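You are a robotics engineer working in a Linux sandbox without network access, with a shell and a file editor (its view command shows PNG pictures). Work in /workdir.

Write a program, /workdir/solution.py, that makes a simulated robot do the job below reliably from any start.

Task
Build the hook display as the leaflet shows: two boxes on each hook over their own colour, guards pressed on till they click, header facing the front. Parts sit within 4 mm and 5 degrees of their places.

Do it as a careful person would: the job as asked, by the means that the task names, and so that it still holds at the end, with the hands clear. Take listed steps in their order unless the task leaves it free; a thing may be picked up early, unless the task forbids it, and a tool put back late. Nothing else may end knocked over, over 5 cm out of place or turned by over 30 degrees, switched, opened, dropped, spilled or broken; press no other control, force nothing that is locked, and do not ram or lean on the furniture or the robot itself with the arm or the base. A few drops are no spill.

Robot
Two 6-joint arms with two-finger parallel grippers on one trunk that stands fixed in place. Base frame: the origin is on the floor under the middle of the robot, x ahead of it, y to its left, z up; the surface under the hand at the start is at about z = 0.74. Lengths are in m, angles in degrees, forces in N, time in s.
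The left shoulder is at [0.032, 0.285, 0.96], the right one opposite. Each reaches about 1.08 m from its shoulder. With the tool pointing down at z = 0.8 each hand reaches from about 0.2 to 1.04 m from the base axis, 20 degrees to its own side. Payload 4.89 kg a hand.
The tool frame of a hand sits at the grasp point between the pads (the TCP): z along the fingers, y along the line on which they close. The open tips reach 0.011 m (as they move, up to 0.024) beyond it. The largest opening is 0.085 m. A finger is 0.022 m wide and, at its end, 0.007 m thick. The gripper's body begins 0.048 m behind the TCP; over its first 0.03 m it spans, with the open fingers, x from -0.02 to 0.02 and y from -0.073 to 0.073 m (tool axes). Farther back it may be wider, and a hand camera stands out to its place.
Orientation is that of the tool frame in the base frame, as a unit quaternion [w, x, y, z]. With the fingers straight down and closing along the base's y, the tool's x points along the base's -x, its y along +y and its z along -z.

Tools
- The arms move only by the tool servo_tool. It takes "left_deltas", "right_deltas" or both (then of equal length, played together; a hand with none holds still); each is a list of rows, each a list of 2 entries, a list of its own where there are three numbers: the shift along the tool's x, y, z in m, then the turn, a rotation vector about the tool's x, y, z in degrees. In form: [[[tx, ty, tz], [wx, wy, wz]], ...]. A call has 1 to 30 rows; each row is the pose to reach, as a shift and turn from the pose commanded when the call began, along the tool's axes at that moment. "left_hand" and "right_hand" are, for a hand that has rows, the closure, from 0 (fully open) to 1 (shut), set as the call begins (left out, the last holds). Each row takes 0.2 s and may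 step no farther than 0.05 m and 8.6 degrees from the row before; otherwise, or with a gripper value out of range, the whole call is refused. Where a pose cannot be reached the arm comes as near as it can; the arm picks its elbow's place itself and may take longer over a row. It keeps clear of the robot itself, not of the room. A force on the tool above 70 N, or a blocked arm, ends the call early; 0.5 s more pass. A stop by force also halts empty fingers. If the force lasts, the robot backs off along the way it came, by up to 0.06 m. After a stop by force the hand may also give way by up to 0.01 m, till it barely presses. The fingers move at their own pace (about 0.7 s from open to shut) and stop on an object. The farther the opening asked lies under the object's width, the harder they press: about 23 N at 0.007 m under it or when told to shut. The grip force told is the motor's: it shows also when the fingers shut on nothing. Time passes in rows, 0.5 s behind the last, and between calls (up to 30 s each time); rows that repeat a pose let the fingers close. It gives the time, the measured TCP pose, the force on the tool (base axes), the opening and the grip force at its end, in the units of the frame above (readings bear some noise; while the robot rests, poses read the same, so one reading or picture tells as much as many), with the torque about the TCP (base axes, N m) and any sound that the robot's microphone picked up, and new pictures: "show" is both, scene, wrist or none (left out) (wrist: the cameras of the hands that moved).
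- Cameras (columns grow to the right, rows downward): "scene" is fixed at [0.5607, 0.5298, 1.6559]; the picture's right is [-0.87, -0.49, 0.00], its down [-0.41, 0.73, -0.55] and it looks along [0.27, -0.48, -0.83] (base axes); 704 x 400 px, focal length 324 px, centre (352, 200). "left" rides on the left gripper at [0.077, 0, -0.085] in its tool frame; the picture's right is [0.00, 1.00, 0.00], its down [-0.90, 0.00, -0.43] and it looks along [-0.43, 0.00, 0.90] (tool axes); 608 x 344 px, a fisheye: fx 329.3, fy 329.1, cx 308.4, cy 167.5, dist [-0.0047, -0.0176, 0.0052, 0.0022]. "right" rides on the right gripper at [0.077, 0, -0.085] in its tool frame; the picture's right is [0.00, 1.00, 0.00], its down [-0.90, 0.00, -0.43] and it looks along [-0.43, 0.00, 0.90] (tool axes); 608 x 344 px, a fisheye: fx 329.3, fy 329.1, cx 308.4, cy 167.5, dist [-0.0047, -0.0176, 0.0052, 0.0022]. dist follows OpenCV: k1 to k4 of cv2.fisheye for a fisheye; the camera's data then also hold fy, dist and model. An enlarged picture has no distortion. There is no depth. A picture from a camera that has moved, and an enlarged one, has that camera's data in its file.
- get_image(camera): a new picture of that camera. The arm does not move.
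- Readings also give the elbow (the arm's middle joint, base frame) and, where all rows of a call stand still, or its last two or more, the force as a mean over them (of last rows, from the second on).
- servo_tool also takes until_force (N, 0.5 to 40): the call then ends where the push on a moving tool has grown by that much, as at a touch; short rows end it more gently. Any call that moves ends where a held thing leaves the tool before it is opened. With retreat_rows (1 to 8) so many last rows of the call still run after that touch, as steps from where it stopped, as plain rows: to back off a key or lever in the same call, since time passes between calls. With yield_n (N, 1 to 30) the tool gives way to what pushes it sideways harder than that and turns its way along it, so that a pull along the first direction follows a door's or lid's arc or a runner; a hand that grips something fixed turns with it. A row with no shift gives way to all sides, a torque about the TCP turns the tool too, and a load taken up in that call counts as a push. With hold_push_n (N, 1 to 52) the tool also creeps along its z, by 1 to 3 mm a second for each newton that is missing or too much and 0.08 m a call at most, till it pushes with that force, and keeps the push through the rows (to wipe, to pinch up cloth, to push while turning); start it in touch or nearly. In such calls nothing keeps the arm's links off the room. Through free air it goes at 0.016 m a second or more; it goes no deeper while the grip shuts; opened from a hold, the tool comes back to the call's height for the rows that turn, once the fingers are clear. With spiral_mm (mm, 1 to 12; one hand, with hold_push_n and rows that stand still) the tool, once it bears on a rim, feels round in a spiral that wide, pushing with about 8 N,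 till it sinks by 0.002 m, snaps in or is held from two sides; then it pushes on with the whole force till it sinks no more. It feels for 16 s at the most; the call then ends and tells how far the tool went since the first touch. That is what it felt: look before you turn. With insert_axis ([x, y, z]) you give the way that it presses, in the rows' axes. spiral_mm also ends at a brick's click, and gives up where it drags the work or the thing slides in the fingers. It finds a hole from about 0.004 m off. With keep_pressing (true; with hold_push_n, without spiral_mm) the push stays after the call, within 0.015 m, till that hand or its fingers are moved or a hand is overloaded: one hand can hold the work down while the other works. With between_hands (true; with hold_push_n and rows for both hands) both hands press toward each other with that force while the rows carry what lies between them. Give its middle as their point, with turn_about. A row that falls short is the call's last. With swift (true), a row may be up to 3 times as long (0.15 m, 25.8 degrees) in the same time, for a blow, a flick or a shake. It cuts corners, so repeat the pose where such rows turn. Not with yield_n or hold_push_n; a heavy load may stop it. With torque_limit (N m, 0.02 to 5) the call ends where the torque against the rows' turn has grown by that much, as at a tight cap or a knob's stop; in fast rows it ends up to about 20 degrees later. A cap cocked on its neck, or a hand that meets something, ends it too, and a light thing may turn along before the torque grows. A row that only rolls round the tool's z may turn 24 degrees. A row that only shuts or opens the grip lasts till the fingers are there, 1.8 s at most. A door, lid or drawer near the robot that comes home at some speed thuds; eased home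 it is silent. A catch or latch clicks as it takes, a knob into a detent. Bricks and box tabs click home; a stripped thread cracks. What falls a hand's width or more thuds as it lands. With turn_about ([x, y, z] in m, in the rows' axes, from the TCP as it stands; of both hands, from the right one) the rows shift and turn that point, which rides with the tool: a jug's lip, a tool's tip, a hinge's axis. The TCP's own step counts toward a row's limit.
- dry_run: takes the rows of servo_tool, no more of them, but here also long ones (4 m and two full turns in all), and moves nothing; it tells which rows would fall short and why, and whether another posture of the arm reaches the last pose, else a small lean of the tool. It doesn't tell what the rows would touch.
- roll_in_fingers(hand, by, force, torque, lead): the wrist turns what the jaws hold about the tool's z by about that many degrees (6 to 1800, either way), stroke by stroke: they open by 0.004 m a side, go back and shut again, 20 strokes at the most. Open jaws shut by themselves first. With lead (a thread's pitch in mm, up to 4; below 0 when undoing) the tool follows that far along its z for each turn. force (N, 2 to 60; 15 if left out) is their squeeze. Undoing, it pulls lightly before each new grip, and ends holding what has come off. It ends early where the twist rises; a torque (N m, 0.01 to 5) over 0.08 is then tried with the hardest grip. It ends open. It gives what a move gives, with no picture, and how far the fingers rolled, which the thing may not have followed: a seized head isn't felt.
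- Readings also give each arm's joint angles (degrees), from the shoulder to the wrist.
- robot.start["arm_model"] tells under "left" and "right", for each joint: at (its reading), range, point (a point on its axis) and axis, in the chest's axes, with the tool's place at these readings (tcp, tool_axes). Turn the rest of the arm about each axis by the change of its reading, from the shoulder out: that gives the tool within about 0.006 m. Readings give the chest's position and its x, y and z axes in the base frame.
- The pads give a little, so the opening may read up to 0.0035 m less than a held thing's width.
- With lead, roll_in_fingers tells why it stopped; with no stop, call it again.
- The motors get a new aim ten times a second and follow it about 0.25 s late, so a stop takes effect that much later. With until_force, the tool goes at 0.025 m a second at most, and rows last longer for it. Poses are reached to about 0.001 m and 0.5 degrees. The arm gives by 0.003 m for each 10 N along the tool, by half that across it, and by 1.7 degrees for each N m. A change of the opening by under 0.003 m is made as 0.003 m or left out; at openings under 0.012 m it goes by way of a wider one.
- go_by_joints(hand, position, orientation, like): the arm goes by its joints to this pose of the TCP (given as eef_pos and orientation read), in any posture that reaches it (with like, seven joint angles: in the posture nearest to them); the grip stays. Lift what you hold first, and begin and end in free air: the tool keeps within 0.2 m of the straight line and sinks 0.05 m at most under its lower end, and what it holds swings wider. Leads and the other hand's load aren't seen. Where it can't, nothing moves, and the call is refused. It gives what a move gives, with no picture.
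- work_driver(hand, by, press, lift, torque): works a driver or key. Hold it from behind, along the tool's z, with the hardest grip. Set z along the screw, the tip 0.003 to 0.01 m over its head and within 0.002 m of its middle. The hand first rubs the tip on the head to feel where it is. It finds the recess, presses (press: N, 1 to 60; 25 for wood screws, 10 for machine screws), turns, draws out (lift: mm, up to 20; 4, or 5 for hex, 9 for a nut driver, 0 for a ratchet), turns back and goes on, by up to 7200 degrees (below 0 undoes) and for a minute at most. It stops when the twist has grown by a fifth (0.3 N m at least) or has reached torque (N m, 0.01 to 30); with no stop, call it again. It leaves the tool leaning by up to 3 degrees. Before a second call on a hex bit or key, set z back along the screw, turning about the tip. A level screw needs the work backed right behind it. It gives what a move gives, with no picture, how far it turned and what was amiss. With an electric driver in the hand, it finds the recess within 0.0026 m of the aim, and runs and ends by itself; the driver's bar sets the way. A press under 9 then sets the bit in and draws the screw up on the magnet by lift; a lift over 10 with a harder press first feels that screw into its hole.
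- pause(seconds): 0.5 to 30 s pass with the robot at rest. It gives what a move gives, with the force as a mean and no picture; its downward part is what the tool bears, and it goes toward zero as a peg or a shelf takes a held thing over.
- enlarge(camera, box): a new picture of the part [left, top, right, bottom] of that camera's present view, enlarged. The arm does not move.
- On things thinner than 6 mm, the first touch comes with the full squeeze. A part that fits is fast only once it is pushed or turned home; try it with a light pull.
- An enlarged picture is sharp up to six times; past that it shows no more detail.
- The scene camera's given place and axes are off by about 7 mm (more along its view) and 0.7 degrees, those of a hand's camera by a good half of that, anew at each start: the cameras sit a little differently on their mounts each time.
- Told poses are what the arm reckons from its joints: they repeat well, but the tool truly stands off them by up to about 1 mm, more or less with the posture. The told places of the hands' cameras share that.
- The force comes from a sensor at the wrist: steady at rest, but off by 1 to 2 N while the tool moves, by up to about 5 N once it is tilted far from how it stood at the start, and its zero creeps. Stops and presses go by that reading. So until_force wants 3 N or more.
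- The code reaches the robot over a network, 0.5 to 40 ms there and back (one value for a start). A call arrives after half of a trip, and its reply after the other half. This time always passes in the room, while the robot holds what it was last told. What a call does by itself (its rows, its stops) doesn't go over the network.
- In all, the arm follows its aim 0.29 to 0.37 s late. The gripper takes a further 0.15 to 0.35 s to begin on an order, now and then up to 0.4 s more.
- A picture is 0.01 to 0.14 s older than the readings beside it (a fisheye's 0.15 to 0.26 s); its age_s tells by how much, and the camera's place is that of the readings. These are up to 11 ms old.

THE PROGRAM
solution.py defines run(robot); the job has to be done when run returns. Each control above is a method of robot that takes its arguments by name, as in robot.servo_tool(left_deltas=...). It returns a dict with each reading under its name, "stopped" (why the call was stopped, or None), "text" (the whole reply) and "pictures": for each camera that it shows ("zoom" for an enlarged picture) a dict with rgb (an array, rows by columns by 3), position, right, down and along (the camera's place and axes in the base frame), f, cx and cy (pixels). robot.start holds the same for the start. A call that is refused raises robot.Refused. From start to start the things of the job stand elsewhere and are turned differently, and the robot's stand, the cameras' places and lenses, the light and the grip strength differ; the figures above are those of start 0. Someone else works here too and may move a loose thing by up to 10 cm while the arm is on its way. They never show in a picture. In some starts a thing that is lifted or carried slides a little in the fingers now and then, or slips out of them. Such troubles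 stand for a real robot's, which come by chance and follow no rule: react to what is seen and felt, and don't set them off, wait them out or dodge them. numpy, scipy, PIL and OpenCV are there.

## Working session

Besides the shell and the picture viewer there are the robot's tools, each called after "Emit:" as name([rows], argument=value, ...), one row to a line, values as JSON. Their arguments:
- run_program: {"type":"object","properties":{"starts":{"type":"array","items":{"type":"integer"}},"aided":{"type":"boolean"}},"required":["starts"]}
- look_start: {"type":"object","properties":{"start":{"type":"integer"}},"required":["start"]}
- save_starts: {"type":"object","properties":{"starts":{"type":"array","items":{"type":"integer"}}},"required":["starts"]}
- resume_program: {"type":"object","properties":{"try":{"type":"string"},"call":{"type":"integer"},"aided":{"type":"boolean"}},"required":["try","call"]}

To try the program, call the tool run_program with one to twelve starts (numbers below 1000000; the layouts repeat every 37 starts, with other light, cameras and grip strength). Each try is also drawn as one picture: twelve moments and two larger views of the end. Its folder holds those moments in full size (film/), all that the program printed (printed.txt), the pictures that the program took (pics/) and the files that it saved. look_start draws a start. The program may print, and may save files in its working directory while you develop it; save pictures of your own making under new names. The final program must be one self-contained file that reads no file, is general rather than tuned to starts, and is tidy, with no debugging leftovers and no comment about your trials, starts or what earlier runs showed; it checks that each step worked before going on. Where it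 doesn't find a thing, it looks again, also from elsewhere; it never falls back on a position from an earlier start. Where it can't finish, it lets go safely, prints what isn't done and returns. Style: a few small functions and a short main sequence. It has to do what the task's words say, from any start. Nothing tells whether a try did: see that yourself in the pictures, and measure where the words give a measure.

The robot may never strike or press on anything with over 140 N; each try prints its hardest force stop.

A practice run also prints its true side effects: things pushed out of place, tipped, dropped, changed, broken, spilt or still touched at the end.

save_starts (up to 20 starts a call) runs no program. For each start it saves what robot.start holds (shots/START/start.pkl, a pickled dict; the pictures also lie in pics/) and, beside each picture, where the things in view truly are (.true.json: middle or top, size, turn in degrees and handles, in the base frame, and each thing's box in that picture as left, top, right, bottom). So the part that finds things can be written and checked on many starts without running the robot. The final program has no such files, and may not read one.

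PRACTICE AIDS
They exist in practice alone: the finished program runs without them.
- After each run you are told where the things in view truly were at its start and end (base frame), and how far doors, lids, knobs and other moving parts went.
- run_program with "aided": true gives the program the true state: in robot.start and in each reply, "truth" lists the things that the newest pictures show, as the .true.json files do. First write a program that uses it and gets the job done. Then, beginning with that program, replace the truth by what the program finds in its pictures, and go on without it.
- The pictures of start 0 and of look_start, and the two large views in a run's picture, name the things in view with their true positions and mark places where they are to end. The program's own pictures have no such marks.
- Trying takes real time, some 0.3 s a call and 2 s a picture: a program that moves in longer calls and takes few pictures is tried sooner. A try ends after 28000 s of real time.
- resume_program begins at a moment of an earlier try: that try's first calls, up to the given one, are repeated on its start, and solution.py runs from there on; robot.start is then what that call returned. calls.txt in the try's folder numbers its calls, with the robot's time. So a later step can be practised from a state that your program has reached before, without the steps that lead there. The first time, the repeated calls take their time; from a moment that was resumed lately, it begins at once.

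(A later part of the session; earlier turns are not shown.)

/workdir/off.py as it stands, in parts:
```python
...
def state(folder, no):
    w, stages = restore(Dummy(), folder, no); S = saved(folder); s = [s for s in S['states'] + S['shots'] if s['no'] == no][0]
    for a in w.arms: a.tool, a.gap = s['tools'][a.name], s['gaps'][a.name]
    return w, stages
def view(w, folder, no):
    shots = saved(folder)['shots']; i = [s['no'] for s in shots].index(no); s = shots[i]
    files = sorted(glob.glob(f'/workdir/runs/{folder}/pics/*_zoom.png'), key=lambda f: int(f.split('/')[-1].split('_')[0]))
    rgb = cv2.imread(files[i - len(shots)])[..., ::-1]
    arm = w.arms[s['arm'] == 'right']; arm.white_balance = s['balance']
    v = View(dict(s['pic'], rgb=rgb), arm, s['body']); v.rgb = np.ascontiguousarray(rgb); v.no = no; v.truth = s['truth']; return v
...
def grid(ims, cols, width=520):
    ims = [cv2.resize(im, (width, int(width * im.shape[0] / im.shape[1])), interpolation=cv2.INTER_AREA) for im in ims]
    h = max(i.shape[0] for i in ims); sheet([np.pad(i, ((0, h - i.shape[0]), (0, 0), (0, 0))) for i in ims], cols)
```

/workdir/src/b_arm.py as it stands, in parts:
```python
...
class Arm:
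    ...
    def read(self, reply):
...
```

```bash
cd /workdir && cat src/e_world.py src/f_grips.py
```

```text
# ---------------------------------------------------------------- the workplace

NOTHING = np.zeros((0, 4, 4))
UNSEEN = np.array([block(500, 1500, -1500, 1500, 600, 945), block(1050, 1500, -400, 600, 600, 1060)])
TABLE_WALL_SHELVES = np.array([block(-200, 500, -1300, 600, -60, -8), block(500, 700, -1300, 1200, -60, 900),
                               block(-900, 500, 850, 1200, -700, 900)])
LEAFLET_STAND = block(-8, 25, -230, 230, -10, 320)
VIEWPOINTS = np.array(list(itertools.product(range(-180, 180, 15), (10, 22, 34, 46, 58, 70), (0, 180))))


def viewpoint(distance, azimuth, tilt, roll):
    """The pose of a camera that looks down at the origin, tilted toward an azimuth, past the tips of its fingers."""
    sight = turn(Z, azimuth) @ turn(Y, -tilt) @ POINT_DOWN @ turn(Z, roll)
    return sight @ pose(-distance * Z) @ turn(Y, -10) @ turn(Z, 90)


class World:
    """The two arms, and the things on the table as far as they are known."""

    def __init__(self, robot):
        self.robot = robot
        self.arms = [Arm(robot, name) for name in ('left', 'right')]
        self.things, self.lost = [], []
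        self.failures = collections.Counter()
        self.far_directions = itertools.cycle([((10, 22), (58, 31), (-25, 35)), ((-60, 30), (100, 30), (25, 46))])
        self.close_directions = itertools.cycle([((10, 22), (70, 46)), ((-40, 34), (110, 34)), ((30, 58), (160, 22))])
        self.furniture = UNSEEN
        self.table = pose([0.85, -0.1, TABLE])

    def other(self, arm):
        return self.arms[arm is self.arms[0]]

    def all(self, kind):
        return [thing for thing in self.things if thing.kind is kind]

    def solids(self, *left_out):
        return np.concatenate([NOTHING] + [thing.cuboids() for thing in self.things if thing not in left_out])

    def obstacles(self, *left_out):
        return np.concatenate([self.furniture, self.solids(*left_out)])

    def in_the_way(self, arm):
        """The other arm, with a margin round it."""
        body = self.other(arm).body()
        body[:, :3, :3] *= 1 + 0.012 / norm(body[:, :3, :3], axis=1, keepdims=True)
        return body

    def route(self, arm, goal):
        load = arm.grasp @ arm.held.kind.cuboids if arm.held else None
        obstacles = np.concatenate([self.obstacles(arm.held), self.in_the_way(arm)])
        return arm.route(arm.aim, goal, arm.gap, obstacles, load)

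    def move(self, arm, goal, onward=()):
        """Takes an arm to a pose, after parking the other arm if that blocks the way there or onward."""
        clear = arm.room_along([goal, *onward], WIDEST, self.in_the_way(arm)) > -0.002
        way = clear and self.route(arm, goal)
        if not way and not self.other(arm).held:
            self.park(self.other(arm))
            way = self.route(arm, goal)
        if not way:
            raise Trouble(f'the {arm.name} arm has no free way')
        arm.go(way)

    def park(self, arm):
        way = self.route(arm, arm.home)
        if not way:
            raise Trouble(f'the {arm.name} arm has no free way back')
        arm.go(way)

    def picture(self, arm, points=None):
        """A picture from where the arm stands, enlarged to the points if there are any."""
        centre, half = np.array([304, 130]), 240
        if points is not None:
            local = apply(inv(arm.tool @ arm.mount), points)
            radius = norm(local[:, :2], axis=1, keepdims=True) + 1e-9
            pixels = arm.lens['f'] * np.arctan2(radius, local[:, 2:]) * local[:, :2] / radius + [arm.lens['cx'], arm.lens['cy']]
            centre = np.clip((pixels.min(0) + pixels.max(0)) / 2, [150, 40], [458, 304])
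            half = np.clip(np.abs(pixels - centre).max() + 20, 70, 240)
        box = np.clip([centre - [half, 40], centre + [half, 40]], 0, [608, 344]).astype(int)
        reply = self.robot.enlarge(camera=arm.name, box=box.ravel().tolist())
        return View(reply['pictures']['zoom'], arm, np.concatenate([a.body() for a in self.arms]))

    def aim_camera(self, arm, points, hiding, distance, inward, tilt, roll=0, keep_off=NOTHING):
        """Brings a camera to where it sees the points, as nearly as it can from the direction asked."""
        target = (points.min(0) + points.max(0)) / 2
        cameras = pose(target) @ viewpoint(distance, *VIEWPOINTS.T)
        tools = cameras @ inv(arm.mount)
        hiding = np.concatenate([hiding, self.other(arm).body()])
        hidden = np.repeat([behind(T[:3, 3], points, hiding).any(0).mean() for T in cameras[::2]], 2)
        off = norm(cameras[:, :3, 3] - target - viewpoint(distance, -arm.side * inward, tilt, roll)[:3, 3], axis=1) / distance
        costs = off + 2 * hidden + 0.5 * (VIEWPOINTS[:, 2] != roll)
        obstacles = np.concatenate([self.obstacles(), self.in_the_way(arm), keep_off])
        if arm.gap > 0.002:
            arm.set_gap(0)
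        free = (T for T in tools[np.argsort(costs)] if arm.room(T, 0, obstacles) > 0.018)
        for T in itertools.islice(free, 6):
            if way := self.route(arm, T):
                return arm.go(way)
        raise Trouble(f'the {arm.name} camera cannot get to a place to look from')

    def look_round(self, points, distance, directions):
        """Pictures of the points from each hand in turn."""
        views = []
        for arm in self.arms[::-1]:
            self.park(self.other(arm))
            for direction in directions:
                self.aim_camera(arm, points, self.solids(), distance, *direction)
                views.append(self.picture(arm, points))
        return views

    def relocate(self, thing, place):
        """Notes a thing's new pose. What is built on the foot or the panel moves with it."""
        if thing.on_display and thing.kind in (FOOT, PANEL):
            for rider in self.things:
                if rider.on_display and rider is not thing and rider.kind is not FOOT:
                    rider.pose = place @ inv(thing.pose) @ rider.pose
        thing.pose = place

    def refit(self, thing, views, spread, frame=None):
        """Fits a thing to the pictures, and tells whether it is there."""
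        place, score = fit(thing.kind, thing.pose, views, self.solids(thing), spread, frame)
        if score > thing.kind.least:
            self.relocate(thing, place)
        return score > thing.kind.least

    def forget(self, thing):
        self.things.remove(thing)
        self.lost.append(thing)

    def lacks(self, kind):
        """How many parts of a kind are not accounted for."""
        return STOCK[kind] - len(self.all(kind))

    def missing(self, view, *left_out):
        """The things that should show plainly in a picture and do not."""
        gone = []
        for thing in self.things:
            if thing not in left_out and thing.kind.colour != 'any':
                samples = visible_samples(thing.kind, thing.pose, view, self.solids(thing))
                plain = len(samples) > 0.25 * len(thing.kind.points)
                if plain and likeness(thing.kind, thing.pose[None], [(view, samples)], 2.5 * MM)[0] < 0.3:
                    gone.append(thing)
        return gone


# ---------------------------------------------------------------- taking stock

STOCK = {HOLDER: 1, REST: 1, PANEL: 1, HEADER: 1, **{kind: 2 for kind in BOXES.values()}, GUARD: 3, HOOK: 3}
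SEATS = {PANEL: (HOLDER, [shift(z=6)]), HOOK: (REST, [shift(11, y, 59) for y in (-50, 0, 50)])}
IN_A_SEAT = freedom(2, 3, 1, 1, 2, 2)


def overviews(world):
    """Pictures of each half of the table, from well above anything that may stand on it."""
    views, directions = [], next(world.far_directions)
    for arm in world.arms:
        world.park(world.other(arm))
        half = apply(world.table, np.array([[0.03, 0.21 * arm.side, 0]]))
        for inward, tilt in directions:
            world.aim_camera(arm, half, NOTHING, 0.45, inward, tilt, keep_off=UNSEEN[:1])
            views.append(world.picture(arm))
    return views


def find_foot(world):
    """Looks for the foot, which gives the table's frame."""
    left, right = world.arms
    for arm, inward, tilt in ((right, 10, 25), (left, 25, 25), (right, 50, 35), (left, 60, 35)):
        world.park(world.other(arm))
        world.aim_camera(arm, world.table[None, :3, 3], NOTHING, 0.45, inward, tilt)
        spots = spots_in(world.table, -170, 170, -250, 250, 8)
        for foot in find(FOOT, spots, [world.picture(arm)], NOTHING, yaws=range(-10, 11, 5)):
            world.table = pose(foot.pose[:3, 3])
            foot.on_display = True
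            world.things.append(foot)
            return foot
    raise Trouble('the foot is not to be seen')


def find_leaflet(world, views):
    spots = spots_in(world.table, 160, 400, -300, 400, 8)
    for leaflet in find(LEAFLET, spots, views, world.solids(), postures=[turn(Y, 30)], yaws=(-6, 0, 6)):
        world.furniture = np.concatenate([world.table @ TABLE_WALL_SHELVES, [leaflet.pose @ LEAFLET_STAND]])
        return
    world.furniture = np.concatenate([world.table @ TABLE_WALL_SHELVES, [world.table @ block(210, 500, -200, 450, 0, 290)]])


def find_in_seats(world, kind, views):
    """Looks for the panel in its holder, or for hooks on their rest."""
    stand, seats = SEATS[kind]
    for holder, seat in itertools.product(world.all(stand), seats):
        thing = Thing(kind, holder.pose @ seat)
        taken = any(alike(kind, thing.pose, other.pose, 0.02, 180) for other in world.all(kind))
        if not taken and world.lacks(kind) and world.refit(thing, views, IN_A_SEAT, thing.centred()):
            world.things.append(thing)


def turn_print_forward(world, header, views):
    """Sets the header's frame so that its printed face is the front."""
    band = np.array([(0, y, z) for y in range(-95, 96, 3) for z in range(30, 49, 3)]) * MM
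    evidence = 0.0
    for view in views:
        eye = apply(inv(header.pose), view.camera()[:3, 3])
        points = apply(header.pose, band + np.sign(eye[0]) * 2 * MM * X)
        points = points[view.sees(points, world.solids(header))]
        if len(points) > 0.3 * len(band) and abs(unit(eye)[0]) > 0.2:
            lightness = sample(view.lab, view.project(points)[0][None])[0, :, 0]
            pale = np.mean(lightness > np.percentile(lightness, 20) + 12)
            evidence -= eye[0] / norm(eye) * len(points) / len(band) * np.clip(pale - 0.1, -0.1, 0.1)
    if evidence < 0:
        header.pose = header.pose @ turn(Z, 180)
    return evidence


def find_parts(world, views, spots, spreads=(ON_TABLE,)):
    """Searches these spots of the table, and the foot's plate where it covers them, for whatever is lacking."""
    on_plate = np.abs(apply(inv(world.all(FOOT)[0].cuboids()[0]), spots)[:, :2]).max(1) < 1
    spots = spots + np.outer(on_plate, 16 * MM * Z)
    for kind in STOCK:
        if kind in SEATS:
            find_in_seats(world, kind, views)
        if world.lacks(kind):
            found = find(kind, spots, views, world.solids(), world.lacks(kind), spreads=spreads)
            world.things += found
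            if kind is HEADER and found:
                turn_print_forward(world, found[0], views)


def label_colours(foot, views):
    """The colour of the label under each hook."""
    frame = np.concatenate([rectangle(25.5, 59.5) * [1, share, 1] for share in np.linspace(0, 1, 8)])

    def shown(colour, label):
        return sum(sample(view.mask(colour), view.project(apply(foot.pose @ label, frame))[0][None]).sum() for view in views)

    table = {(colour, i): shown(colour, label) for colour in BOXES for i, label in enumerate(LABELS)}
    return max(itertools.permutations(BOXES), key=lambda order: sum(table[colour, i] for i, colour in enumerate(order)))


def whole_table(world):
    return spots_in(world.table, -200, 330, -560, 560)


def survey(world):
    """Finds everything, calibrates the hands' cameras on the foot and reads its labels."""
    foot = find_foot(world)
    views = overviews(world)
    calibrate(world.arms, foot, views, NOTHING)
    find_leaflet(world, views)
    find_parts(world, views, whole_table(world))
    labels = apply(foot.pose, slab(-78, -20, -128, 128, 16, 17))
    close_ups = world.look_round(labels, 0.24, ((25, 35), (60, 35), (40, 15, 180)))
    calibrate(world.arms, foot, views + close_ups, world.solids(foot))
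    for thing in world.things:
        if thing is not foot:
            world.refit(thing, views, freedom(2, 2, about_z=1.5))
    return foot, label_colours(foot, close_ups)


def check_things(world, views):
    """Follows the foot if it has moved, and forgets the loose things that are not where they were."""
    foot, display = world.all(FOOT)[0], [thing for thing in world.things if thing.on_display]
    if not world.refit(foot, views, ON_TABLE):
        spots = spots_in(foot.pose, -130, 130, -130, 130, 8)
        for found in find(FOOT, spots, views, world.solids(*display), yaws=range(-45, 46, 5)):
            world.relocate(foot, found.pose)
    for thing in [thing for thing in world.things if thing not in display]:
        if thing.dropped or not world.refit(thing, views, ON_TABLE):
            world.forget(thing)


def search_table(world, views):
    """Searches for whatever is lacking: all over the table, and from nearby where it was last known to be."""
    find_parts(world, views, whole_table(world))
    for thing in world.lost[::-1]:
        if world.lacks(thing.kind):
            below = pose([*thing.centre()[:2], TABLE])
            area = spots_in(below, -130, 131, -130, 131, 52)
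            nearby = world.look_round(area, 0.3, next(world.close_directions))
            find_parts(world, nearby, spots_in(below, -150, 150, -150, 150), (ON_TABLE, ASKEW))
    world.lost = [thing for thing in world.lost if world.lacks(thing.kind)]


# ---------------------------------------------------------------- choosing grips

Grip = collections.namedtuple('Grip', 'held taken width opening cover cost')
Plan = collections.namedtuple('Plan', 'cost arm thing grip take grasp twin')
HOVER, RETREAT = shift(z=-70), shift(z=-55)
SAFE = 0.7 * MM
EASY, AWKWARD = 4, 10


def grips(point, across, width, opening, depth, leans, aside=0, banks=(0,), skews=(0,), cost=0.0):
    """Tool poses in a part's frame that close on a point (millimetres), with the fingers closing along across.

    The tool leans from straight above by each of the leans, the first being the best, and the point lies depth ahead
    of the TCP. A bank turns it round a rod. With a skew it arrives out of line, and the part tips into line as it closes.
    """
    found = []
    for (rank, lean), roll, bank, skew in itertools.product(enumerate(leans), (0, 180), banks, skews):
        frame = shift(*point) @ turn(Z, 90 * (across is X)) @ turn(X, bank)
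        tool = turn(Y, -lean) @ POINT_DOWN @ shift(-aside, 0, -depth) @ turn(Z, roll)
        found.append(Grip(frame @ tool, frame @ turn(X, skew) @ tool, width * MM, (opening + abs(skew) // 2) * MM,
                          fingertip(width * MM) - depth * MM, cost + 0.15 * rank + abs(bank) / 40 + abs(skew) / 12 + 0.4 * (roll and across is Y)))
    return found


BOX_GRIPS = (grips((-3, 0, 54), Y, 50, 68, 12, (35, 45, 25, 55, 65)) + grips((-3, 0, 54), Y, 50, 60, 12, (35, 45, 25), cost=1)
             + grips((0, 0, 56), X, 22, 40, 12, (0, 25, -25, 50, -50, 70, -70), cost=2)
             + grips((0, 0, 83), Y, 44, 56, 16, (20, 30, 10, 40), cost=2.5))
GRIPS = {
    PANEL: [grip for y in (-38, 38) for grip in grips((3, y, 165), Y, 26, 44, 13.5, (45, 55, 35, 65, 75), aside=12.2)],
    HOOK: grips((-34, 0, -31), Y, 5, 22, 14, (25, 40, 10, 55, 75), banks=range(-160, 181, 20)),
    GUARD: grips((0, 0, 12), Y, 18, 40, 19, (-30, -45, -20, -60, -120, -135)),
    HEADER: [grip for y in (0, 40, -40, 80, -80) for grip in grips(
        (0, y, 43), X, 4, 28, 12, (25, -25, 0, 45, -45, 62, -62), skews=(0, 14, -14, 26, -26, 38, -38), cost=abs(y) / 80)],
    **{kind: BOX_GRIPS for kind in BOXES.values()}}
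BACKSTOPS = {kind: [grip for point in points for grip in grips(point, Y, 0, 0, 11, (12, 20, 28, 36), 12.3, (0, 15, -15, 30, -30))]
             for kind, points in ((HOOK, [(6.5, 0, 0)]), (PANEL, [(3, 38, 179), (3, -38, 179)]))}


def tightness(room):
    return (4 * MM / room) ** 2


def alternatives(kind):
    """The turns after which a part is just as before. The header's two faces differ."""
    return kind.twins[:1] if kind is HEADER else kind.twins


def takes(arm, thing, grip, obstacles):
    """The ways in which an arm can come to hold a thing by a grip, as (cost, tool pose, the thing's pose in the tool)."""
    floor = apply(thing.pose, thing.kind.hull.points)[:, 2].min() + 1.5 * MM
    found = []
    for twin in alternatives(thing.kind):
        T = thing.pose @ twin @ grip.taken
        if T[2, 2] > -0.2 or arm.joints(T) is None:
            continue
        lowest = min(corners(T @ hand_cuboids(gap)[:12])[:, 2].min() for gap in (grip.width, grip.opening))
        back = pose(min(0, (lowest - floor) / -T[2, 2]) * Z)
        if -back[2, 3] > grip.cover - 3 * MM:
            continue
        T = T @ back
        room = min(arm.room_along([T, T @ HOVER], grip.opening, obstacles), arm.room(T, grip.width, obstacles))
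        if room > SAFE and clearance(T @ hand_cuboids(grip.opening), thing.cuboids()) > 0:
            found.append((tightness(room) - 100 * back[2, 3], T, inv(grip.held @ back)))
    return found


def deliveries(arm, kind, grip, way, obstacles):
    """The ways in which an arm can take a part along these poses and let go, as (cost, twin, last tool pose)."""
    found = []
    for twin in alternatives(kind):
        tools = [T @ twin @ grip.held for T in way[::-1]]
        if tools[0][2, 2] < 0.1 and (room := arm.room_along([tools[0], tools[0] @ RETREAT], letting_go(grip), obstacles)) > SAFE:
            room = min(room, arm.room_along(tools, grip.width, obstacles))
            if room > SAFE:
                found.append((tightness(room), twin, tools[0]))
    return found


def letting_go(grip):
    return grip.width + 11 * MM


def best_plan(world, things, way):
    """The best way to pick up one of the things and take it along these poses, or None.

    Things near the display go first, since it hems them in as it grows.
    """
    best, kind = None, things[0].kind
    round_the_place = world.obstacles(*things[:len(things) == 1])
    distances = [norm(thing.centre()[:2] - way[-1][:2, 3]) for thing in things]
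    for grip, arm in itertools.product(sorted(GRIPS[kind], key=lambda grip: grip.cost), world.arms):
        if best and best.cost < grip.cost + 0.8:
            break
        ends = deliveries(arm, kind, grip, way, round_the_place)
        for thing, distance in zip(things, distances) if ends else ():
            for (cost, T, grasp), (more, twin, end) in itertools.product(takes(arm, thing, grip, world.obstacles(thing)), ends):
                turning, reaching_across = np.abs(arm.joints(T) - arm.joints(end)).sum(), abs(T[1, 3] - arm.base[1])
                total = grip.cost + cost + more + 0.3 * turning + 2 * reaching_across + 6 * (distance - min(distances))
                total += 2 * world.failures[arm, id(grip)]
                if not best or total < best.cost:
                    best = Plan(total, arm, thing, grip, T, grasp, twin)
    return best


def free_spots(world, thing):
    """Places on the table with the most room for a thing and the hand, within easy reach and away from the edge."""
    spots = spots_in(world.table, -110, 130, -480, 420, 30)
    reach = norm(thing.kind.hull.max_bound - thing.kind.centre) + 0.06
    obstacles = world.solids(thing)
    room = np.array([clearance(pose(spot)[None] @ block(-1, 1, -1, 1, 0, 200), obstacles, reach) for spot in spots])
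    costs = -20 * room + norm(spots - thing.centre(), axis=1) + 3 * np.maximum(0, spots[:, 0] - 0.82)
    chosen = []
    for spot in spots[np.argsort(costs)]:
        if len(chosen) < 3 and all(norm(spot - other) > 0.12 for other in chosen):
            chosen.append(spot)
    return chosen


def lowering(place):
    return [shift(z=25) @ place, place]


def staging(world, thing, way):
    """A plan to set a thing down elsewhere so that it can be taken anew, and where. It may take more than one."""
    kind, fallback = thing.kind, None
    for spot, posture, yaw in itertools.product(free_spots(world, thing), kind.postures, (0, 180, 45, -45, 90, -90, 135, -135)):
        staged = Thing(kind, pose(spot) @ turn(Z, yaw) @ posture)
        if clearance(staged.cuboids(), world.solids(thing)) > 0.012:
            onward = best_plan(world, [staged], way)
            good = onward and onward.cost < AWKWARD
            if (good or not fallback) and (plan := best_plan(world, [thing], lowering(staged.pose))):
                fallback = plan, staged.pose
                if good:
                    break
    if not fallback:
        raise Trouble(f'there is no grip on the {kind.name}')
    return fallback
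```

```bash
cd /workdir && cat src/z_debug.py off.py mk.sh sub.py exp.py; ls runs/019_start10 runs/019_start10/film
```

```text
# ================================================================ development overlay (not part of the final program)
import pickle, time as _time, traceback, builtins
np.set_printoptions(precision=1, suppress=True, linewidth=200)
_BS = sum(BACKSTOPS.values(), [])
_D = dict(calls=0, truth={}, shots=[], clock=0, t0=_time.time(), log=[], short=[])
_NAMES = {'teal box': 'lens wipes box', 'yellow box': 'shoe wipes box', 'red box': 'stain wipes box', 'panel': 'peg panel',
          'hook': 'display hook', 'guard': 'tip guard', 'header': 'header sign', 'foot': 'display foot'}
def _log(*a):
    _D['log'].append('%3d %3.0fs ' % (_D['calls'], _D['clock']) + ' '.join(map(str, a)))
    open('log.txt', 'a').write(_D['log'][-1] + '\n')
def print(*a, **k):
    _log('>>>', *a); _D['short'].append('%d %s' % (_D['calls'], ' '.join(map(str, a)).replace('Setback: the ', '!').replace(' out of the fingers', '')[:70]))
def _terr(thing):
    T = [t for t in _D.get('last') or [] if t['name'] == _NAMES.get(thing.kind.name, thing.kind.name)]
    if not T: return ''
    t = min(T, key=lambda t: norm(thing.centre() - t['centre']))
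    return 'E %s tilt %s' % ((thing.centre() - t['centre']) * 1e3, t['tilt'])
class _Robot:
    def __init__(s, robot): s.r = robot; s.start = robot.start; s.Refused = robot.Refused
    def __getattr__(s, name):
        def call(**k):
            r = getattr(s.r, name)(**k); _D['calls'] += 1; _D['clock'] = r.get('clock', _D['clock'])
            if r.get('truth'): _D['last'] = r['truth']
            if name == 'enlarge': _D['pic'] = r['pictures']['zoom']
            if r.get('stopped'): _log('   stopped:', r['stopped'][:150])
            if 'heard:' in r['text']: _log('   heard:', r['text'].partition('heard:')[2][:60].split('\n')[0])
            return r
        return call
def _state(s):
    i = lambda t: None if t is None or t not in s.things else s.things.index(t)
    gi = lambda a: None if a.grip is None else [(k.name, n) for k, G in list(GRIPS.items()) + [(FOOT, _BS)] for n, g in enumerate(G) if g is a.grip][0]
    return dict(no=_D['calls'], errors={a.name: a.mount_error for a in s.arms}, tools={a.name: a.tool for a in s.arms}, gaps={a.name: a.gap for a in s.arms},
        furniture=s.furniture, table=s.table, things=[(t.kind.name, t.pose, t.on_display, t.dropped) for t in s.things],
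        lost=[(t.kind.name, t.pose) for t in s.lost], truth=_D.get('last'), colours=_D.get('colours'),
        arms={a.name: dict(aim=a.aim, mount=a.mount, lens={k: x for k, x in a.lens.items() if k != 'rgb'}, white_balance=a.white_balance, grasp=a.grasp, held_gap=a.held_gap,
                           taken_from=a.taken_from, held=i(a.held), grip=gi(a)) for a in s.arms},
        steps=[(i(st.thing), st.done, st.clicked) for stage in _D.get('stages', []) for st in stage])
_picture = World.picture
def _p(s, arm, points=None):
    v = _picture(s, arm, points); v.no = _D['calls']
    _D['shots'].append(dict(_state(s), arm=arm.name, pic={k: x for k, x in _D['pic'].items() if k != 'rgb'}, body=v.robot_body, balance=arm.white_balance))
    return v
World.picture = _p
_fit = fit
def fit(*a, **k):
    r = _fit(*a, **k); _D['q'] = r[1]; return r
_refit = World.refit
def _r(s, thing, views, spread, frame=None):
    before = thing.pose.copy(); c = thing.centre(); ok = _refit(s, thing, views, spread, frame)
    if len(views) < 6 or not ok:
        _log('   refit', thing.kind.name, [v.no for v in views], 'q %.2f' % _D['q'], 'ok' if ok else 'FAILED', (thing.centre() - c) * 1e3, np.degrees(rotvec_of(thing.pose @ inv(before))), _terr(thing))
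    return ok
World.refit = _r
def _wrap(name, before=None, after=None):
    f = globals()[name]
    def g(*a, **k):
        if before: before(*a, **k)
        r = f(*a, **k)
        if after: after(r, *a, **k)
        return r
    globals()[name] = g
def _mark(w, tag): _D.setdefault('states', []).append(dict(_state(w), tag=tag))
def _checked(r, w, step, views):
    _log('CHECK', step.name, *((step.error()[0], '%.1f deg' % step.error()[1]) if step.thing else ['gone']), 'done' if step.done else 'NOT DONE')
    if not step.done: print('amiss', step.name, *((step.error()[0], '%.1f' % step.error()[1]) if step.thing else ['gone']))
_wrap('pick_up', lambda w, p, *a: _log('PICK', p.thing.kind.name, p.arm.name, 'grip', [g is p.grip for g in GRIPS[p.thing.kind]].index(True), 'cost %.1f' % p.cost, p.thing.centre() * 1e3),
      lambda r, w, p, *a: _log('   gap %.1f' % (p.arm.gap * 1e3), 'force', p.arm.force))
_wrap('set_down', lambda w, arm, place: print('set down', arm.held.kind.name))
_wrap('open_fingers', lambda arm, *a: _log('   open', arm.name, arm.held and arm.held.pose[:3, 3] * 1e3, arm.force))
_wrap('back_up', None, lambda r, w, arm, hook: _log('   backstop', arm.name, [g is arm.grip for g in _BS].index(True), arm.force))
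_wrap('check', None, _checked)
_wrap('turn_print_forward', None, lambda r, *a: _log('print evidence %.3f' % r))
_wrap('survey', None, lambda r, w: (_D.update(colours=r[1]), _log('SURVEY', r[1], [t.kind.name[:3] for t in w.things], [a.mount_error * [1e3, 1e3, 1e3, 57, 57, 57] for a in w.arms])))
_wrap('leaflet_stages', None, lambda r, *a: _D.update(stages=r))
_wrap('work_on', lambda w, steps: _mark(w, 'work'))
_wrap('inspect', lambda w, st: (_mark(w, 'inspect'), _log('INSPECT')))
_wrap('find', None, lambda r, kind, *a, **k: _log('   find', kind.name, [((t.centre() * 1e3).astype(int).tolist(), _terr(t)) for t in r]))
_wrap('recover', lambda w, st: (_mark(w, 'recover'), _log('RECOVER')), lambda r, w, st: _log('   lacking', [k.name for k in STOCK if w.lacks(k)]))
_carry = carry
def carry(arm, places, **k):
    r = _carry(arm, places, **k)
    if arm.held and arm.held.kind is GUARD: _log('     guard', arm.held.pose[:3, 3] * 1e3, arm.force)
    return r
def restore(robot, folder, no):
    """The world and the stages as they were at call `no` of an earlier try."""
    saved = pickle.load(open(f'/workdir/runs/{folder}/shots.pkl', 'rb'))
    s = [s for s in saved['states'] + saved['shots'] if s['no'] == no][0]
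    robot.start = dict(robot.start, pictures={n: dict(right=X, down=Y, along=Z, position=X) for n in ('left', 'right')})
    w = World(robot); kinds = {k.name: k for k in list(STOCK) + [FOOT]}
    w.furniture, w.table = s['furniture'], s['table']
    for name, T, on, dropped in s['things']:
        w.things.append(Thing(kinds[name], T)); w.things[-1].on_display = on; w.things[-1].dropped = dropped and folder > '018'
    w.lost = [Thing(kinds[name], T) for name, T in s['lost']]
    for a in w.arms:
        a.__dict__.update(s['arms'][a.name]); a.mount_error = s['errors'][a.name]
        a.held = None if a.held is None else w.things[a.held]
        a.grip = a.grip and (_BS if a.grip[0] == 'foot' else GRIPS[kinds[a.grip[0]]])[min(a.grip[1], len(GRIPS.get(kinds[a.grip[0]], _BS)) - 1)]
    stages = leaflet_stages(w.all(FOOT)[0], s['colours'])
    for st, (i, done, clicked) in zip([st for stage in stages for st in stage], s['steps']):
        st.thing, st.done, st.clicked = None if i is None else w.things[i], done, clicked
    _D.update(calls=no, colours=s['colours'])
    return w, stages
def _score(robot):
    """Worst true error of each kind of part against the foot, mm."""
    T = {(t['name'], tuple(t['centre'])): t for c in ('scene', 'left', 'right') for t in robot.get_image(camera=c).get('truth') or []}.values()
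    foot = [t for t in T if t['name'] == 'display foot']
    if not foot: return ''
    F = inv(pose(foot[0]['centre']) @ turn(Z, foot[0]['yaw'] + 90)); out = []
    for key, places in (('panel', [(40, 0, 82.5)]), ('hook', [(1, y, 133.5) for y in HOOK_PLACES]), ('box', [(x, y, 84) for x in (12.5, -12) for y in HOOK_PLACES]),
                        ('guard', [(-43, y, 122) for y in HOOK_PLACES]), ('header', [(40, 0, 186)])):
        P = [apply(F, np.array(t['centre'])) * 1e3 for t in T if t['name'].split()[-1] == key or t['name'].split()[0] == key == 'header']
        E = [min((p - q for p in P), key=norm) for q in places] if P else []
        out.append(key + ' ' + (' '.join('%.0f' % e[0] for e in E) + ' ' if key == 'box' else '') + 'max %.1f' % max(map(norm, E), default=-1))
    return 'TRUE ' + '; '.join(out)
_run = run
def run(robot):
    try: _run(_Robot(robot)); builtins.print(_score(robot))
    except Exception: builtins.print(traceback.format_exc()[-900:])
    builtins.print(' | '.join(_D['short'])[:520], '...', _D['short'][-1:] if len(' | '.join(_D['short'])) > 520 else '', '| real %.0f s' % (_time.time() - _D['t0']))
    pickle.dump(dict(shots=_D['shots'], states=_D.get('states', [])), open('shots.pkl', 'wb'))
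# offline access to saved states of a try
import pickle, glob, json, time, sys, os, builtins
os.chdir('/tmp')
for f in sorted(glob.glob('/workdir/src/[a-h]_*.py')) + ['/workdir/src/z_debug.py']: exec(compile(open(f).read(), f, 'exec'))
print = builtins.print
def _log(*a):
    if VERBOSE: print(*a)
VERBOSE = False
class Dummy:
    start = pickle.load(open('/workdir/shots/0/start.pkl', 'rb'))
@functools.cache
def saved(folder): return pickle.load(open(f'/workdir/runs/{folder}/shots.pkl', 'rb'))
def state(folder, no):
    w, stages = restore(Dummy(), folder, no); S = saved(folder); s = [s for s in S['states'] + S['shots'] if s['no'] == no][0]
    for a in w.arms: a.tool, a.gap = s['tools'][a.name], s['gaps'][a.name]
    return w, stages
def view(w, folder, no):
    shots = saved(folder)['shots']; i = [s['no'] for s in shots].index(no); s = shots[i]
    files = sorted(glob.glob(f'/workdir/runs/{folder}/pics/*_zoom.png'), key=lambda f: int(f.split('/')[-1].split('_')[0]))
    rgb = cv2.imread(files[i - len(shots)])[..., ::-1]
    arm = w.arms[s['arm'] == 'right']; arm.white_balance = s['balance']
    v = View(dict(s['pic'], rgb=rgb), arm, s['body']); v.rgb = np.ascontiguousarray(rgb); v.no = no; v.truth = s['truth']; return v
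def draw(view, things, scale=1, crop=None):
    im = cv2.resize(view.rgb, None, fx=scale, fy=scale, interpolation=cv2.INTER_CUBIC)
    for t in things:
        s = visible_samples(t.kind, t.pose, view, np.concatenate([NOTHING] + [o.cuboids() for o in things if o is not t]))
        if not len(s): continue
        a, b = (view.project(apply(t.pose, t.kind.points[s] + d * t.kind.tangents[s]))[0] for d in (-0.0008, 0.0008))
        for p, q in zip(a, b): cv2.line(im, *(tuple((((e + .5) * scale - .5) * 16).astype(int).tolist()) for e in (p, q)), (255, 0, 255), 1, cv2.LINE_AA, 4)
    if crop is not None:
        c = (view.project(np.array(crop[0])[None])[0][0] * scale).astype(int); h = crop[1]
        im = np.pad(im, ((2000, 2000), (2000, 2000), (0, 0)))[c[1] + 2000 - h:c[1] + 2000 + h, c[0] + 2000 - h:c[0] + 2000 + h]
    return im
def sheet(ims, cols, scale=1):
    ims = list(ims)
    while len(ims) % cols: ims.append(np.zeros_like(ims[0]))
    m = np.vstack([np.hstack(ims[i:i + cols]) for i in range(0, len(ims), cols)])
    cv2.imwrite('/workdir/v/m.png', cv2.resize(m, None, fx=scale, fy=scale, interpolation=cv2.INTER_AREA)[:, :, ::-1])
def blockers(w, arm, T, gap, *skip):
    q = arm.joints(T)
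    if q is None: return 'unreachable'
    H = np.concatenate([T @ hand_cuboids(round(gap, 3)), arm.links(q)]); out = []
    for t in [t for t in w.things if t not in skip] + [None]:
        C = w.furniture if t is None else t.cuboids()
        c = [(clearance(H[i:i + 1], C), i) for i in range(len(H))]
        if min(c)[0] < 0.002: out.append((t.kind.name if t else 'furniture', round(min(c)[0] * 1e3, 1), min(c)[1]))
    return out
def grid(ims, cols, width=520):
    ims = [cv2.resize(im, (width, int(width * im.shape[0] / im.shape[1])), interpolation=cv2.INTER_AREA) for im in ims]
    h = max(i.shape[0] for i in ims); sheet([np.pad(i, ((0, h - i.shape[0]), (0, 0), (0, 0))) for i in ims], cols)
#!/bin/bash
# mk.sh [final] : builds solution.py from src/
cd /workdir; if [ "$1" = final ]; then cat src/[a-h]_*.py > solution.py; else cat src/[a-h]_*.py src/z_debug.py $1 > solution.py; fi; python3 -m py_compile solution.py && wc -l solution.py
def sub(path, old, new, count=1):
    path='/workdir/src/'+path; s=open(path).read(); assert s.count(old)>=1,(path,old); open(path,'w').write(s.replace(old,new,count))
def cut(path, start, end, new):
    path='/workdir/src/'+path; s=open(path).read(); a=s.index(start); b=s.index(end,a) if end else len(s); open(path,'w').write(s[:a]+new+s[b:])

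def _run(robot):
    w, stages = restore(robot, FROM[0], FROM[1])
    build(w, stages); stand_clear(w); print([s.name for st in stages for s in st if not s.done])
FROM = ('017_start10', 223)
runs/019_start10:
calls.txt
film
film.png
log.txt
pics
printed.txt
shots.pkl
solution.py

runs/019_start10/film:
00_0s.png
01_42s.png
02_117s.png
03_173s.png
04_246s.png
05_379s.png
06_649s.png
07_900s.png
08_1108s.png
09_1300s.png
10_1603s.png
11_1715s.png
```

```bash
cd /workdir && head -120 runs/019_start10/log.txt | cut -c1-190
```

```text
  4   7s    find foot [([840, -99, 763], 'E [-4.3  0.8  0. ] tilt 0')]
 19  42s    find leaflet [([1198, -51, 867], '')]
 19  42s    find panel holder [([1013, -323, 753], '')]
 19  42s    find hook rest [([880, -352, 768], 'E [ 0.4 -0.4  0. ] tilt 0')]
 19  42s    find header [([1004, -48, 768], 'E [ 1.5 -0.5  0. ] tilt 0')]
 19  42s print evidence -0.240
 19  42s    find teal box [([845, 264, 787], 'E [ 0.6 -0.3  0. ] tilt 0'), ([825, 151, 787], 'E [ 0.  -0.9  0. ] tilt 0')]
 19  42s    find yellow box [([916, 124, 787], 'E [ 0.5 -0.2  0. ] tilt 0'), ([720, 318, 787], 'E [ 0.5 -0.5  0. ] tilt 0')]
 19  42s    find red box [([916, 208, 787], 'E [ 0.  -0.8  0. ] tilt 0'), ([763, 106, 787], 'E [ 0.6 -0.2  0. ] tilt 0')]
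 19  42s    find guard [([748, -321, 750], 'E [ 0.6 -0.4  0. ] tilt 0'), ([700, -244, 750], 'E [ 0.4 -0.4  0. ] tilt 0'), ([758, -447, 750], 'E [ 0.1 -1.1  0. ] tilt 0')]
 35 101s SURVEY ('teal', 'yellow', 'red') ['foo', 'pan', 'hoo', 'pan', 'hea', 'tea', 'tea', 'yel', 'yel', 'red', 'red', 'gua', 'gua', 'gua', 'hoo', 'hoo', 'hoo'] [array([-0. , -3.8,  1.9, -0
 35 101s PICK panel right grip 0 cost 0.6 [1012.2 -322.7  836.5]
 38 111s    refit panel [38] q 0.97 ok [ 1.1 -0.7 -0.6] [-0.1  0.3  0.1] E [ 1.3 -0.4  0.9] tilt 0
 44 120s    gap 25.5 force [ 0.5 -0.8 -1.2]
 49 136s    refit foot [48, 49] q 0.83 ok [-0.4  0.  -0. ] [-0.   0.   0.1] E [-0.6  0.2 -0. ] tilt 0
 49 136s    refit panel [48, 49] q 0.94 ok [-1.3  1.   0.6] [ 0.1 -0.2  0.2] E [-0.8  0.1  0.3] tilt 0
 51 141s    open right [885.3 -99.6 756.8] [ 0.1 -1.7  3.9]
 55 145s    refit foot [54, 55] q 0.82 ok [-0.1 -0.2 -0. ] [-0. -0. -0.] E [-0.7 -0.  -0. ] tilt 0
 55 145s    refit panel [54, 55] q 0.95 ok [ 0.1 -0.1  0.6] [-0.1 -0.1 -0.1] E [-0.6 -0.   1.1] tilt 0
 55 145s CHECK panel [ 0.1 -0.1  0.6] 0.1 deg done
 55 145s PICK hook right grip 8 cost 1.5 [ 855.8 -338.9  779.9]
 58 150s    refit hook [58] q 0.89 ok [ 0.1 -0.3 -0.2] [0.1 0.2 0.1] E [ 0.9 -0.2  0.7] tilt 91
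 64 160s    gap 4.5 force [ 0.  -0.8 -0.1]
 69 173s    refit panel [68, 69] q 0.89 ok [ 0.4 -0.9  0. ] [ 0.  -0.3 -0.1] E [-0.2 -0.9  1.1] tilt 0
 69 173s    refit hook [68, 69] q 0.87 ok [-1.2 -0.5 -2.3] [ 0.  -1.1 -0.4] E [-0.4 -0.9 -0.2] tilt 91
 71 178s    open right [885.  -24.5 915.8] [ 0.2 -0.6  2.9]
 75 182s    refit panel [74, 75] q 0.90 ok [-0.4 -0.2 -0. ] [ 0.  -0.2 -0.1] E [-0.7 -1.1  1.1] tilt 0
 75 182s    refit hook [74, 75] q 0.94 ok [ 0.4  0.5 -0.8] [ 0.1 -0.2  0.3] E [-0.5 -0.3 -0.2] tilt 91
 75 182s CHECK hook over teal [ 0.4  0.5 -0.8] 0.4 deg done
 75 182s PICK hook right grip 8 cost 1.7 [ 832.6 -383.   779.4]
 78 188s    refit hook [78] q 0.88 ok [ 0.1 -0.7 -0.1] [0.1 0.1 0.1] E [ 0.7 -0.7  0.2] tilt 91
 84 197s    gap 4.5 force [-0.3 -0.1 -0.1]
 88 203s    refit panel [87, 88] q 0.93 ok [0.3 0.1 0. ] [-0.  -0.2  0.2] E [-0.4 -1.   1.1] tilt 0
 88 203s    refit hook [87, 88] q 0.91 ok [-1.4 -1.4 -0.2] [ 0.1  0.2 -0.2] E [ 0.7 -1.2  0.3] tilt 91
 90 208s    open right [ 883.7 -100.5  915.6] [ 1.1 -1.   1.9]
 94 211s    refit panel [93, 94] q 0.86 ok [-0.3  0.3 -0. ] [ 0.  -0.3 -0.3] E [ 0.3 -0.7  0.1] tilt 1
 94 211s    refit hook [93, 94] q 0.92 ok [ 0.3  0.4 -0.4] [ 0.1 -0.3  0.3] E [-0.2  0.   1. ] tilt 92
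 94 211s CHECK hook over yellow [ 0.3  0.4 -0.4] 0.5 deg done
 94 211s PICK hook right grip 8 cost 9.0 [ 879.3 -294.8  779.7]
 97 216s    refit hook [97] q 0.83 ok [ 0.1 -0.3 -0.2] [-0.   0.2  0.1] E [ 0.4 -0.1  0.5] tilt 91
102 224s    gap 4.5 force [-0.7 -0.1 -0.3]
106 230s    refit panel [105, 106] q 0.93 ok [-0.   0.1 -0. ] [-0.  -0.1  0.1] E [ 0.3 -0.5  0.1] tilt 1
106 230s    refit hook [105, 106] q 0.93 ok [-0.8  0.2  0.5] [ 0.3  0.1 -0.3] E [ 0.  -0.8  0.5] tilt 91
108 234s    stopped: stopped in row 6 (right hand): the force on the tool changed by as much as was asked; the commanded pose now lies on the row's line, as far along as t
108 234s >>> The hook over red met resistance; lining it up again.
112 237s    refit panel [111, 112] q 0.91 ok [0.2 0.2 0. ] [ 0.  -0.  -0.2] E [ 0.4 -0.3  0.1] tilt 1
112 237s    refit hook [111, 112] q 0.92 ok [ 0.1 -0.5 -0.3] [0.7 0.1 0.4] E [0.4 0.1 0.8] tilt 91
114 242s    stopped: stopped in row 8 (right hand): the force on the tool changed by as much as was asked; the commanded pose now lies on the row's line, as far along as t
114 242s >>> The hook over red met resistance; lining it up again.
118 246s    refit panel [117, 118] q 0.14 FAILED [0. 0. 0.] [0. 0. 0.] E [13.4  3.7 -4.9] tilt 3
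118 246s    refit panel [117, 118] q 0.22 FAILED [0. 0. 0.] [0. 0. 0.] E [13.4  3.7 -4.9] tilt 3
118 246s >>> Setback: the panel is not where it was.
118 246s RECOVER
118 246s >>> set down hook
119 249s >>> Setback: the hook slipped out of the fingers.
119 249s RECOVER
119 249s    open right None [-10.1  -3.6   2.8]
137 294s INSPECT
147 321s    refit panel [140, 142, 145, 147] q 0.47 ok [-0.6  8.9 -0. ] [-0.   0.6  0.4] E [-1.7 54.8  1. ] tilt 0
147 321s    refit hook [140, 142, 145, 147] q 0.38 FAILED [0. 0. 0.] [-0. -0.  0.] E [  1.3 -21.    0.3] tilt 91
147 321s    refit hook [140, 142, 145, 147] q 0.37 FAILED [0. 0. 0.] [-0. -0.  0.] E [  1.3 -21.    0.3] tilt 91
147 321s CHECK hook over yellow gone NOT DONE
147 321s >>> amiss hook over yellow gone
147 321s    refit hook [140, 142, 145, 147] q 0.21 FAILED [0. 0. 0.] [ 0. -0. -0.] E [-1.4 55.  -0.2] tilt 91
147 321s    refit hook [140, 142, 145, 147] q 0.12 FAILED [0. 0. 0.] [ 0. -0. -0.] E [-1.4 55.  -0.2] tilt 91
147 321s CHECK hook over teal gone NOT DONE
147 321s >>> amiss hook over teal gone
147 321s    refit hook [124, 126, 128, 132, 135, 137] q 0.20 FAILED [0. 0. 0.] [0. 0. 0.] E [ -36.3 -102.2   32.5] tilt 111
147 321s    refit hook [124, 126, 128, 132, 135, 137] q 0.17 FAILED [0. 0. 0.] [0. 0. 0.] E [-11.7 -58.6  32.5] tilt 111
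147 321s    refit hook [124, 126, 128, 132, 135, 137] q 0.29 FAILED [0. 0. 0.] [0. 0. 0.] E [ 12.9 -15.1  32.5] tilt 111
147 321s    find hook [([867, -309, 746], 'E [ 0.8  0.2 -0.3] tilt 111')]
157 379s    refit hook [150, 152, 155, 157] q 0.00 FAILED [0. 0. 0.] [0. 0. 0.] E [ -36.3 -102.2   32.5] tilt 111
157 379s    refit hook [150, 152, 155, 157] q 0.41 FAILED [0. 0. 0.] [0. 0. 0.] E [-11.7 -58.6  32.5] tilt 111
157 379s    refit hook [150, 152, 155, 157] q 0.15 FAILED [0. 0. 0.] [0. 0. 0.] E [ 12.9 -15.1  32.5] tilt 111
157 379s    find hook [([779, -167, 762], 'E [ -68.5  -18.6 -133.3] tilt 91'), ([796, -166, 762], 'E [ -51.7  -17.7 -133.3] tilt 91')]
157 379s    lacking []
157 379s PICK hook right grip 88 cost 7.0 [ 867.8 -309.8  746.7]
160 408s    refit hook [160] q 0.81 ok [-1.2  0.1 -0.1] [-0.2 -0.  -1.2] E [-0.4  0.3 -0.3] tilt 111
166 418s    gap 4.5 force [-0.5 -0.3 -0.7]
166 418s >>> set down hook
167 426s    stopped: stopped in row 30 (right hand): the arm was blocked (forearm on something outside); the commanded pose is now the measured one
167 426s >>> Setback: the right arm was stopped: stopped in row 30 (right hand): the arm was blocked (forearm on something outside); the commanded pose is now the measured one.
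167 426s RECOVER
167 426s >>> set down hook
170 433s    refit hook [170] q 0.84 ok [ 2.8 -0.6 -0.2] [ 0.2 -0.8  0. ] E [ 2.7 -0.1 -0.5] tilt 111
172 438s    open right [ 908.2 -297.9  742.3] [-0.3 -0.6  1.2]
189 474s    refit hook [177, 179, 181, 185, 187, 189] q 0.53 FAILED [0. 0. 0.] [0. 0. 0.] E [ -68.5  -18.6 -133.3] tilt 91
189 474s    refit hook [177, 179, 181, 185, 187, 189] q 0.47 FAILED [0. 0. 0.] [ 0. -0. -0.] E [ -51.7  -17.7 -133.3] tilt 91
189 474s INSPECT
199 503s    refit foot [192, 194, 197, 199] q 0.45 FAILED [0. 0. 0.] [0. 0. 0.] E [-2.3 38.7 -0. ] tilt 0
199 503s    refit foot [192, 194, 197, 199] q 0.54 ok [  0.7 -17.7   0. ] [-0. -0. -0.] E [-1.6 21.   0. ] tilt 0
199 503s    refit panel [192, 194, 197, 199] q 0.53 ok [-0.   7.6 -0.2] [ 0.1  0.1 -0. ] E [-1.  36.8  0.8] tilt 0
199 503s CHECK panel [ 0.2 16.2  0.3] 0.4 deg NOT DONE
199 503s >>> amiss panel [ 0.2 16.2  0.3] 0.4
199 503s    refit hook [177, 179, 181, 185, 187, 189] q 0.13 FAILED [0. 0. 0.] [0. 0. 0.] E [ -33.9 -103.3   32.5] tilt 111
199 503s    refit hook [177, 179, 181, 185, 187, 189] q 0.14 FAILED [0. 0. 0.] [0. 0. 0.] E [ -9.4 -59.7  32.5] tilt 111
199 503s    refit hook [177, 179, 181, 185, 187, 189] q 0.28 FAILED [0. 0. 0.] [0. 0. 0.] E [ 15.1 -16.1  32.5] tilt 111
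199 503s    find hook [([865, -309, 746], 'E [ 1.2  0.7 -0.3] tilt 111')]
210 566s    refit hook [202, 205, 208, 210] q 0.16 FAILED [0. 0. 0.] [0. 0. 0.] E [ -33.9 -103.3   32.5] tilt 111
210 566s    refit hook [202, 205, 208, 210] q 0.05 FAILED [0. 0. 0.] [0. 0. 0.] E [ -9.4 -59.7  32.5] tilt 111
210 566s    refit hook [202, 205, 208, 210] q 0.21 FAILED [0. 0. 0.] [0. 0. 0.] E [ 15.1 -16.1  32.5] tilt 111
210 566s    find hook []
220 602s    refit hook [213, 215, 218, 220] q 0.20 FAILED [0. 0. 0.] [0. 0. 0.] E [ -33.9 -103.3   32.5] tilt 111
220 602s    refit hook [213, 215, 218, 220] q 0.13 FAILED [0. 0. 0.] [0. 0. 0.] E [ -9.4 -59.7  32.5] tilt 111
220 602s    refit hook [213, 215, 218, 220] q 0.28 FAILED [0. 0. 0.] [0. 0. 0.] E [ 15.1 -16.1  32.5] tilt 111
220 602s    find hook [([864, -309, 746], 'E [ 1.   0.6 -0.3] tilt 111')]
220 602s    lacking []
220 602s PICK panel right grip 0 cost 0.6 [ 886.  -111.2  845.8]
227 626s    stopped: stopped in row 9 (right hand): the force on the tool changed by as much as was asked; the commanded pose now lies on the row's line, as far along as t
227 626s >>> Setback: the fingers met something on their way.
227 626s RECOVER
227 626s    open right None [-0.8  0.6  3.2]
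245 669s INSPECT
255 698s    refit foot [248, 250, 253, 255] q 0.91 ok [-0.1  0.2 -0. ] [ 0. -0.  0.] E [-0.7  0.3 -0. ] tilt 0
255 698s    refit panel [248, 250, 253, 255] q 0.58 ok [-0.7  2.4  0.9] [-0.2 -0.3 -0. ] E [-0.9 18.5  1.7] tilt 0
255 698s CHECK panel [-0.4 18.6  1.2] 0.6 deg NOT DONE
255 698s >>> amiss panel [-0.4 18.6  1.2] 0.6
255 698s    lacking []
255 698s PICK panel right grip 10 cost 0.8 [ 886.1 -129.5  846.7]
262 715s    stopped: stopped in row 9 (right hand): the force on the tool changed by as much as was asked; the commanded pose now lies on the row's line, as far along as t
```

```bash
cd /workdir && sed -n 100,122p runs/019_start10/calls.txt | cut -c1-600
```

```text
100 221.3 s servo_tool
101 222.7 s servo_tool
102 224.5 s servo_tool
103 227.7 s servo_tool
104 229.6 s servo_tool
105 229.6 s enlarge
106 229.7 s enlarge
107 232.2 s servo_tool
108 234.0 s servo_tool
109 235.8 s servo_tool
110 237.4 s servo_tool
111 237.4 s enlarge
112 237.4 s enlarge
113 240.0 s servo_tool
114 242.2 s servo_tool
115 244.2 s servo_tool
116 245.8 s servo_tool
117 245.8 s enlarge
118 245.9 s enlarge
119 249.0 s servo_tool
120 251.0 s servo_tool
121 253.0 s servo_tool
122 257.1 s servo_tool
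```

```bash
cd /workdir && cat > /tmp/t.py <<'E'
exec(open('/workdir/off.py').read())
F='019_start10'
w,st=state(F,106)
ims=[]
for no in (105,106,111,112,117,118):
    w,st=state(F,no); v=view(w,F,no); ims.append(v.rgb)
grid(ims,3,520)
E
python3 /tmp/t.py
```

```text
(no output)
```

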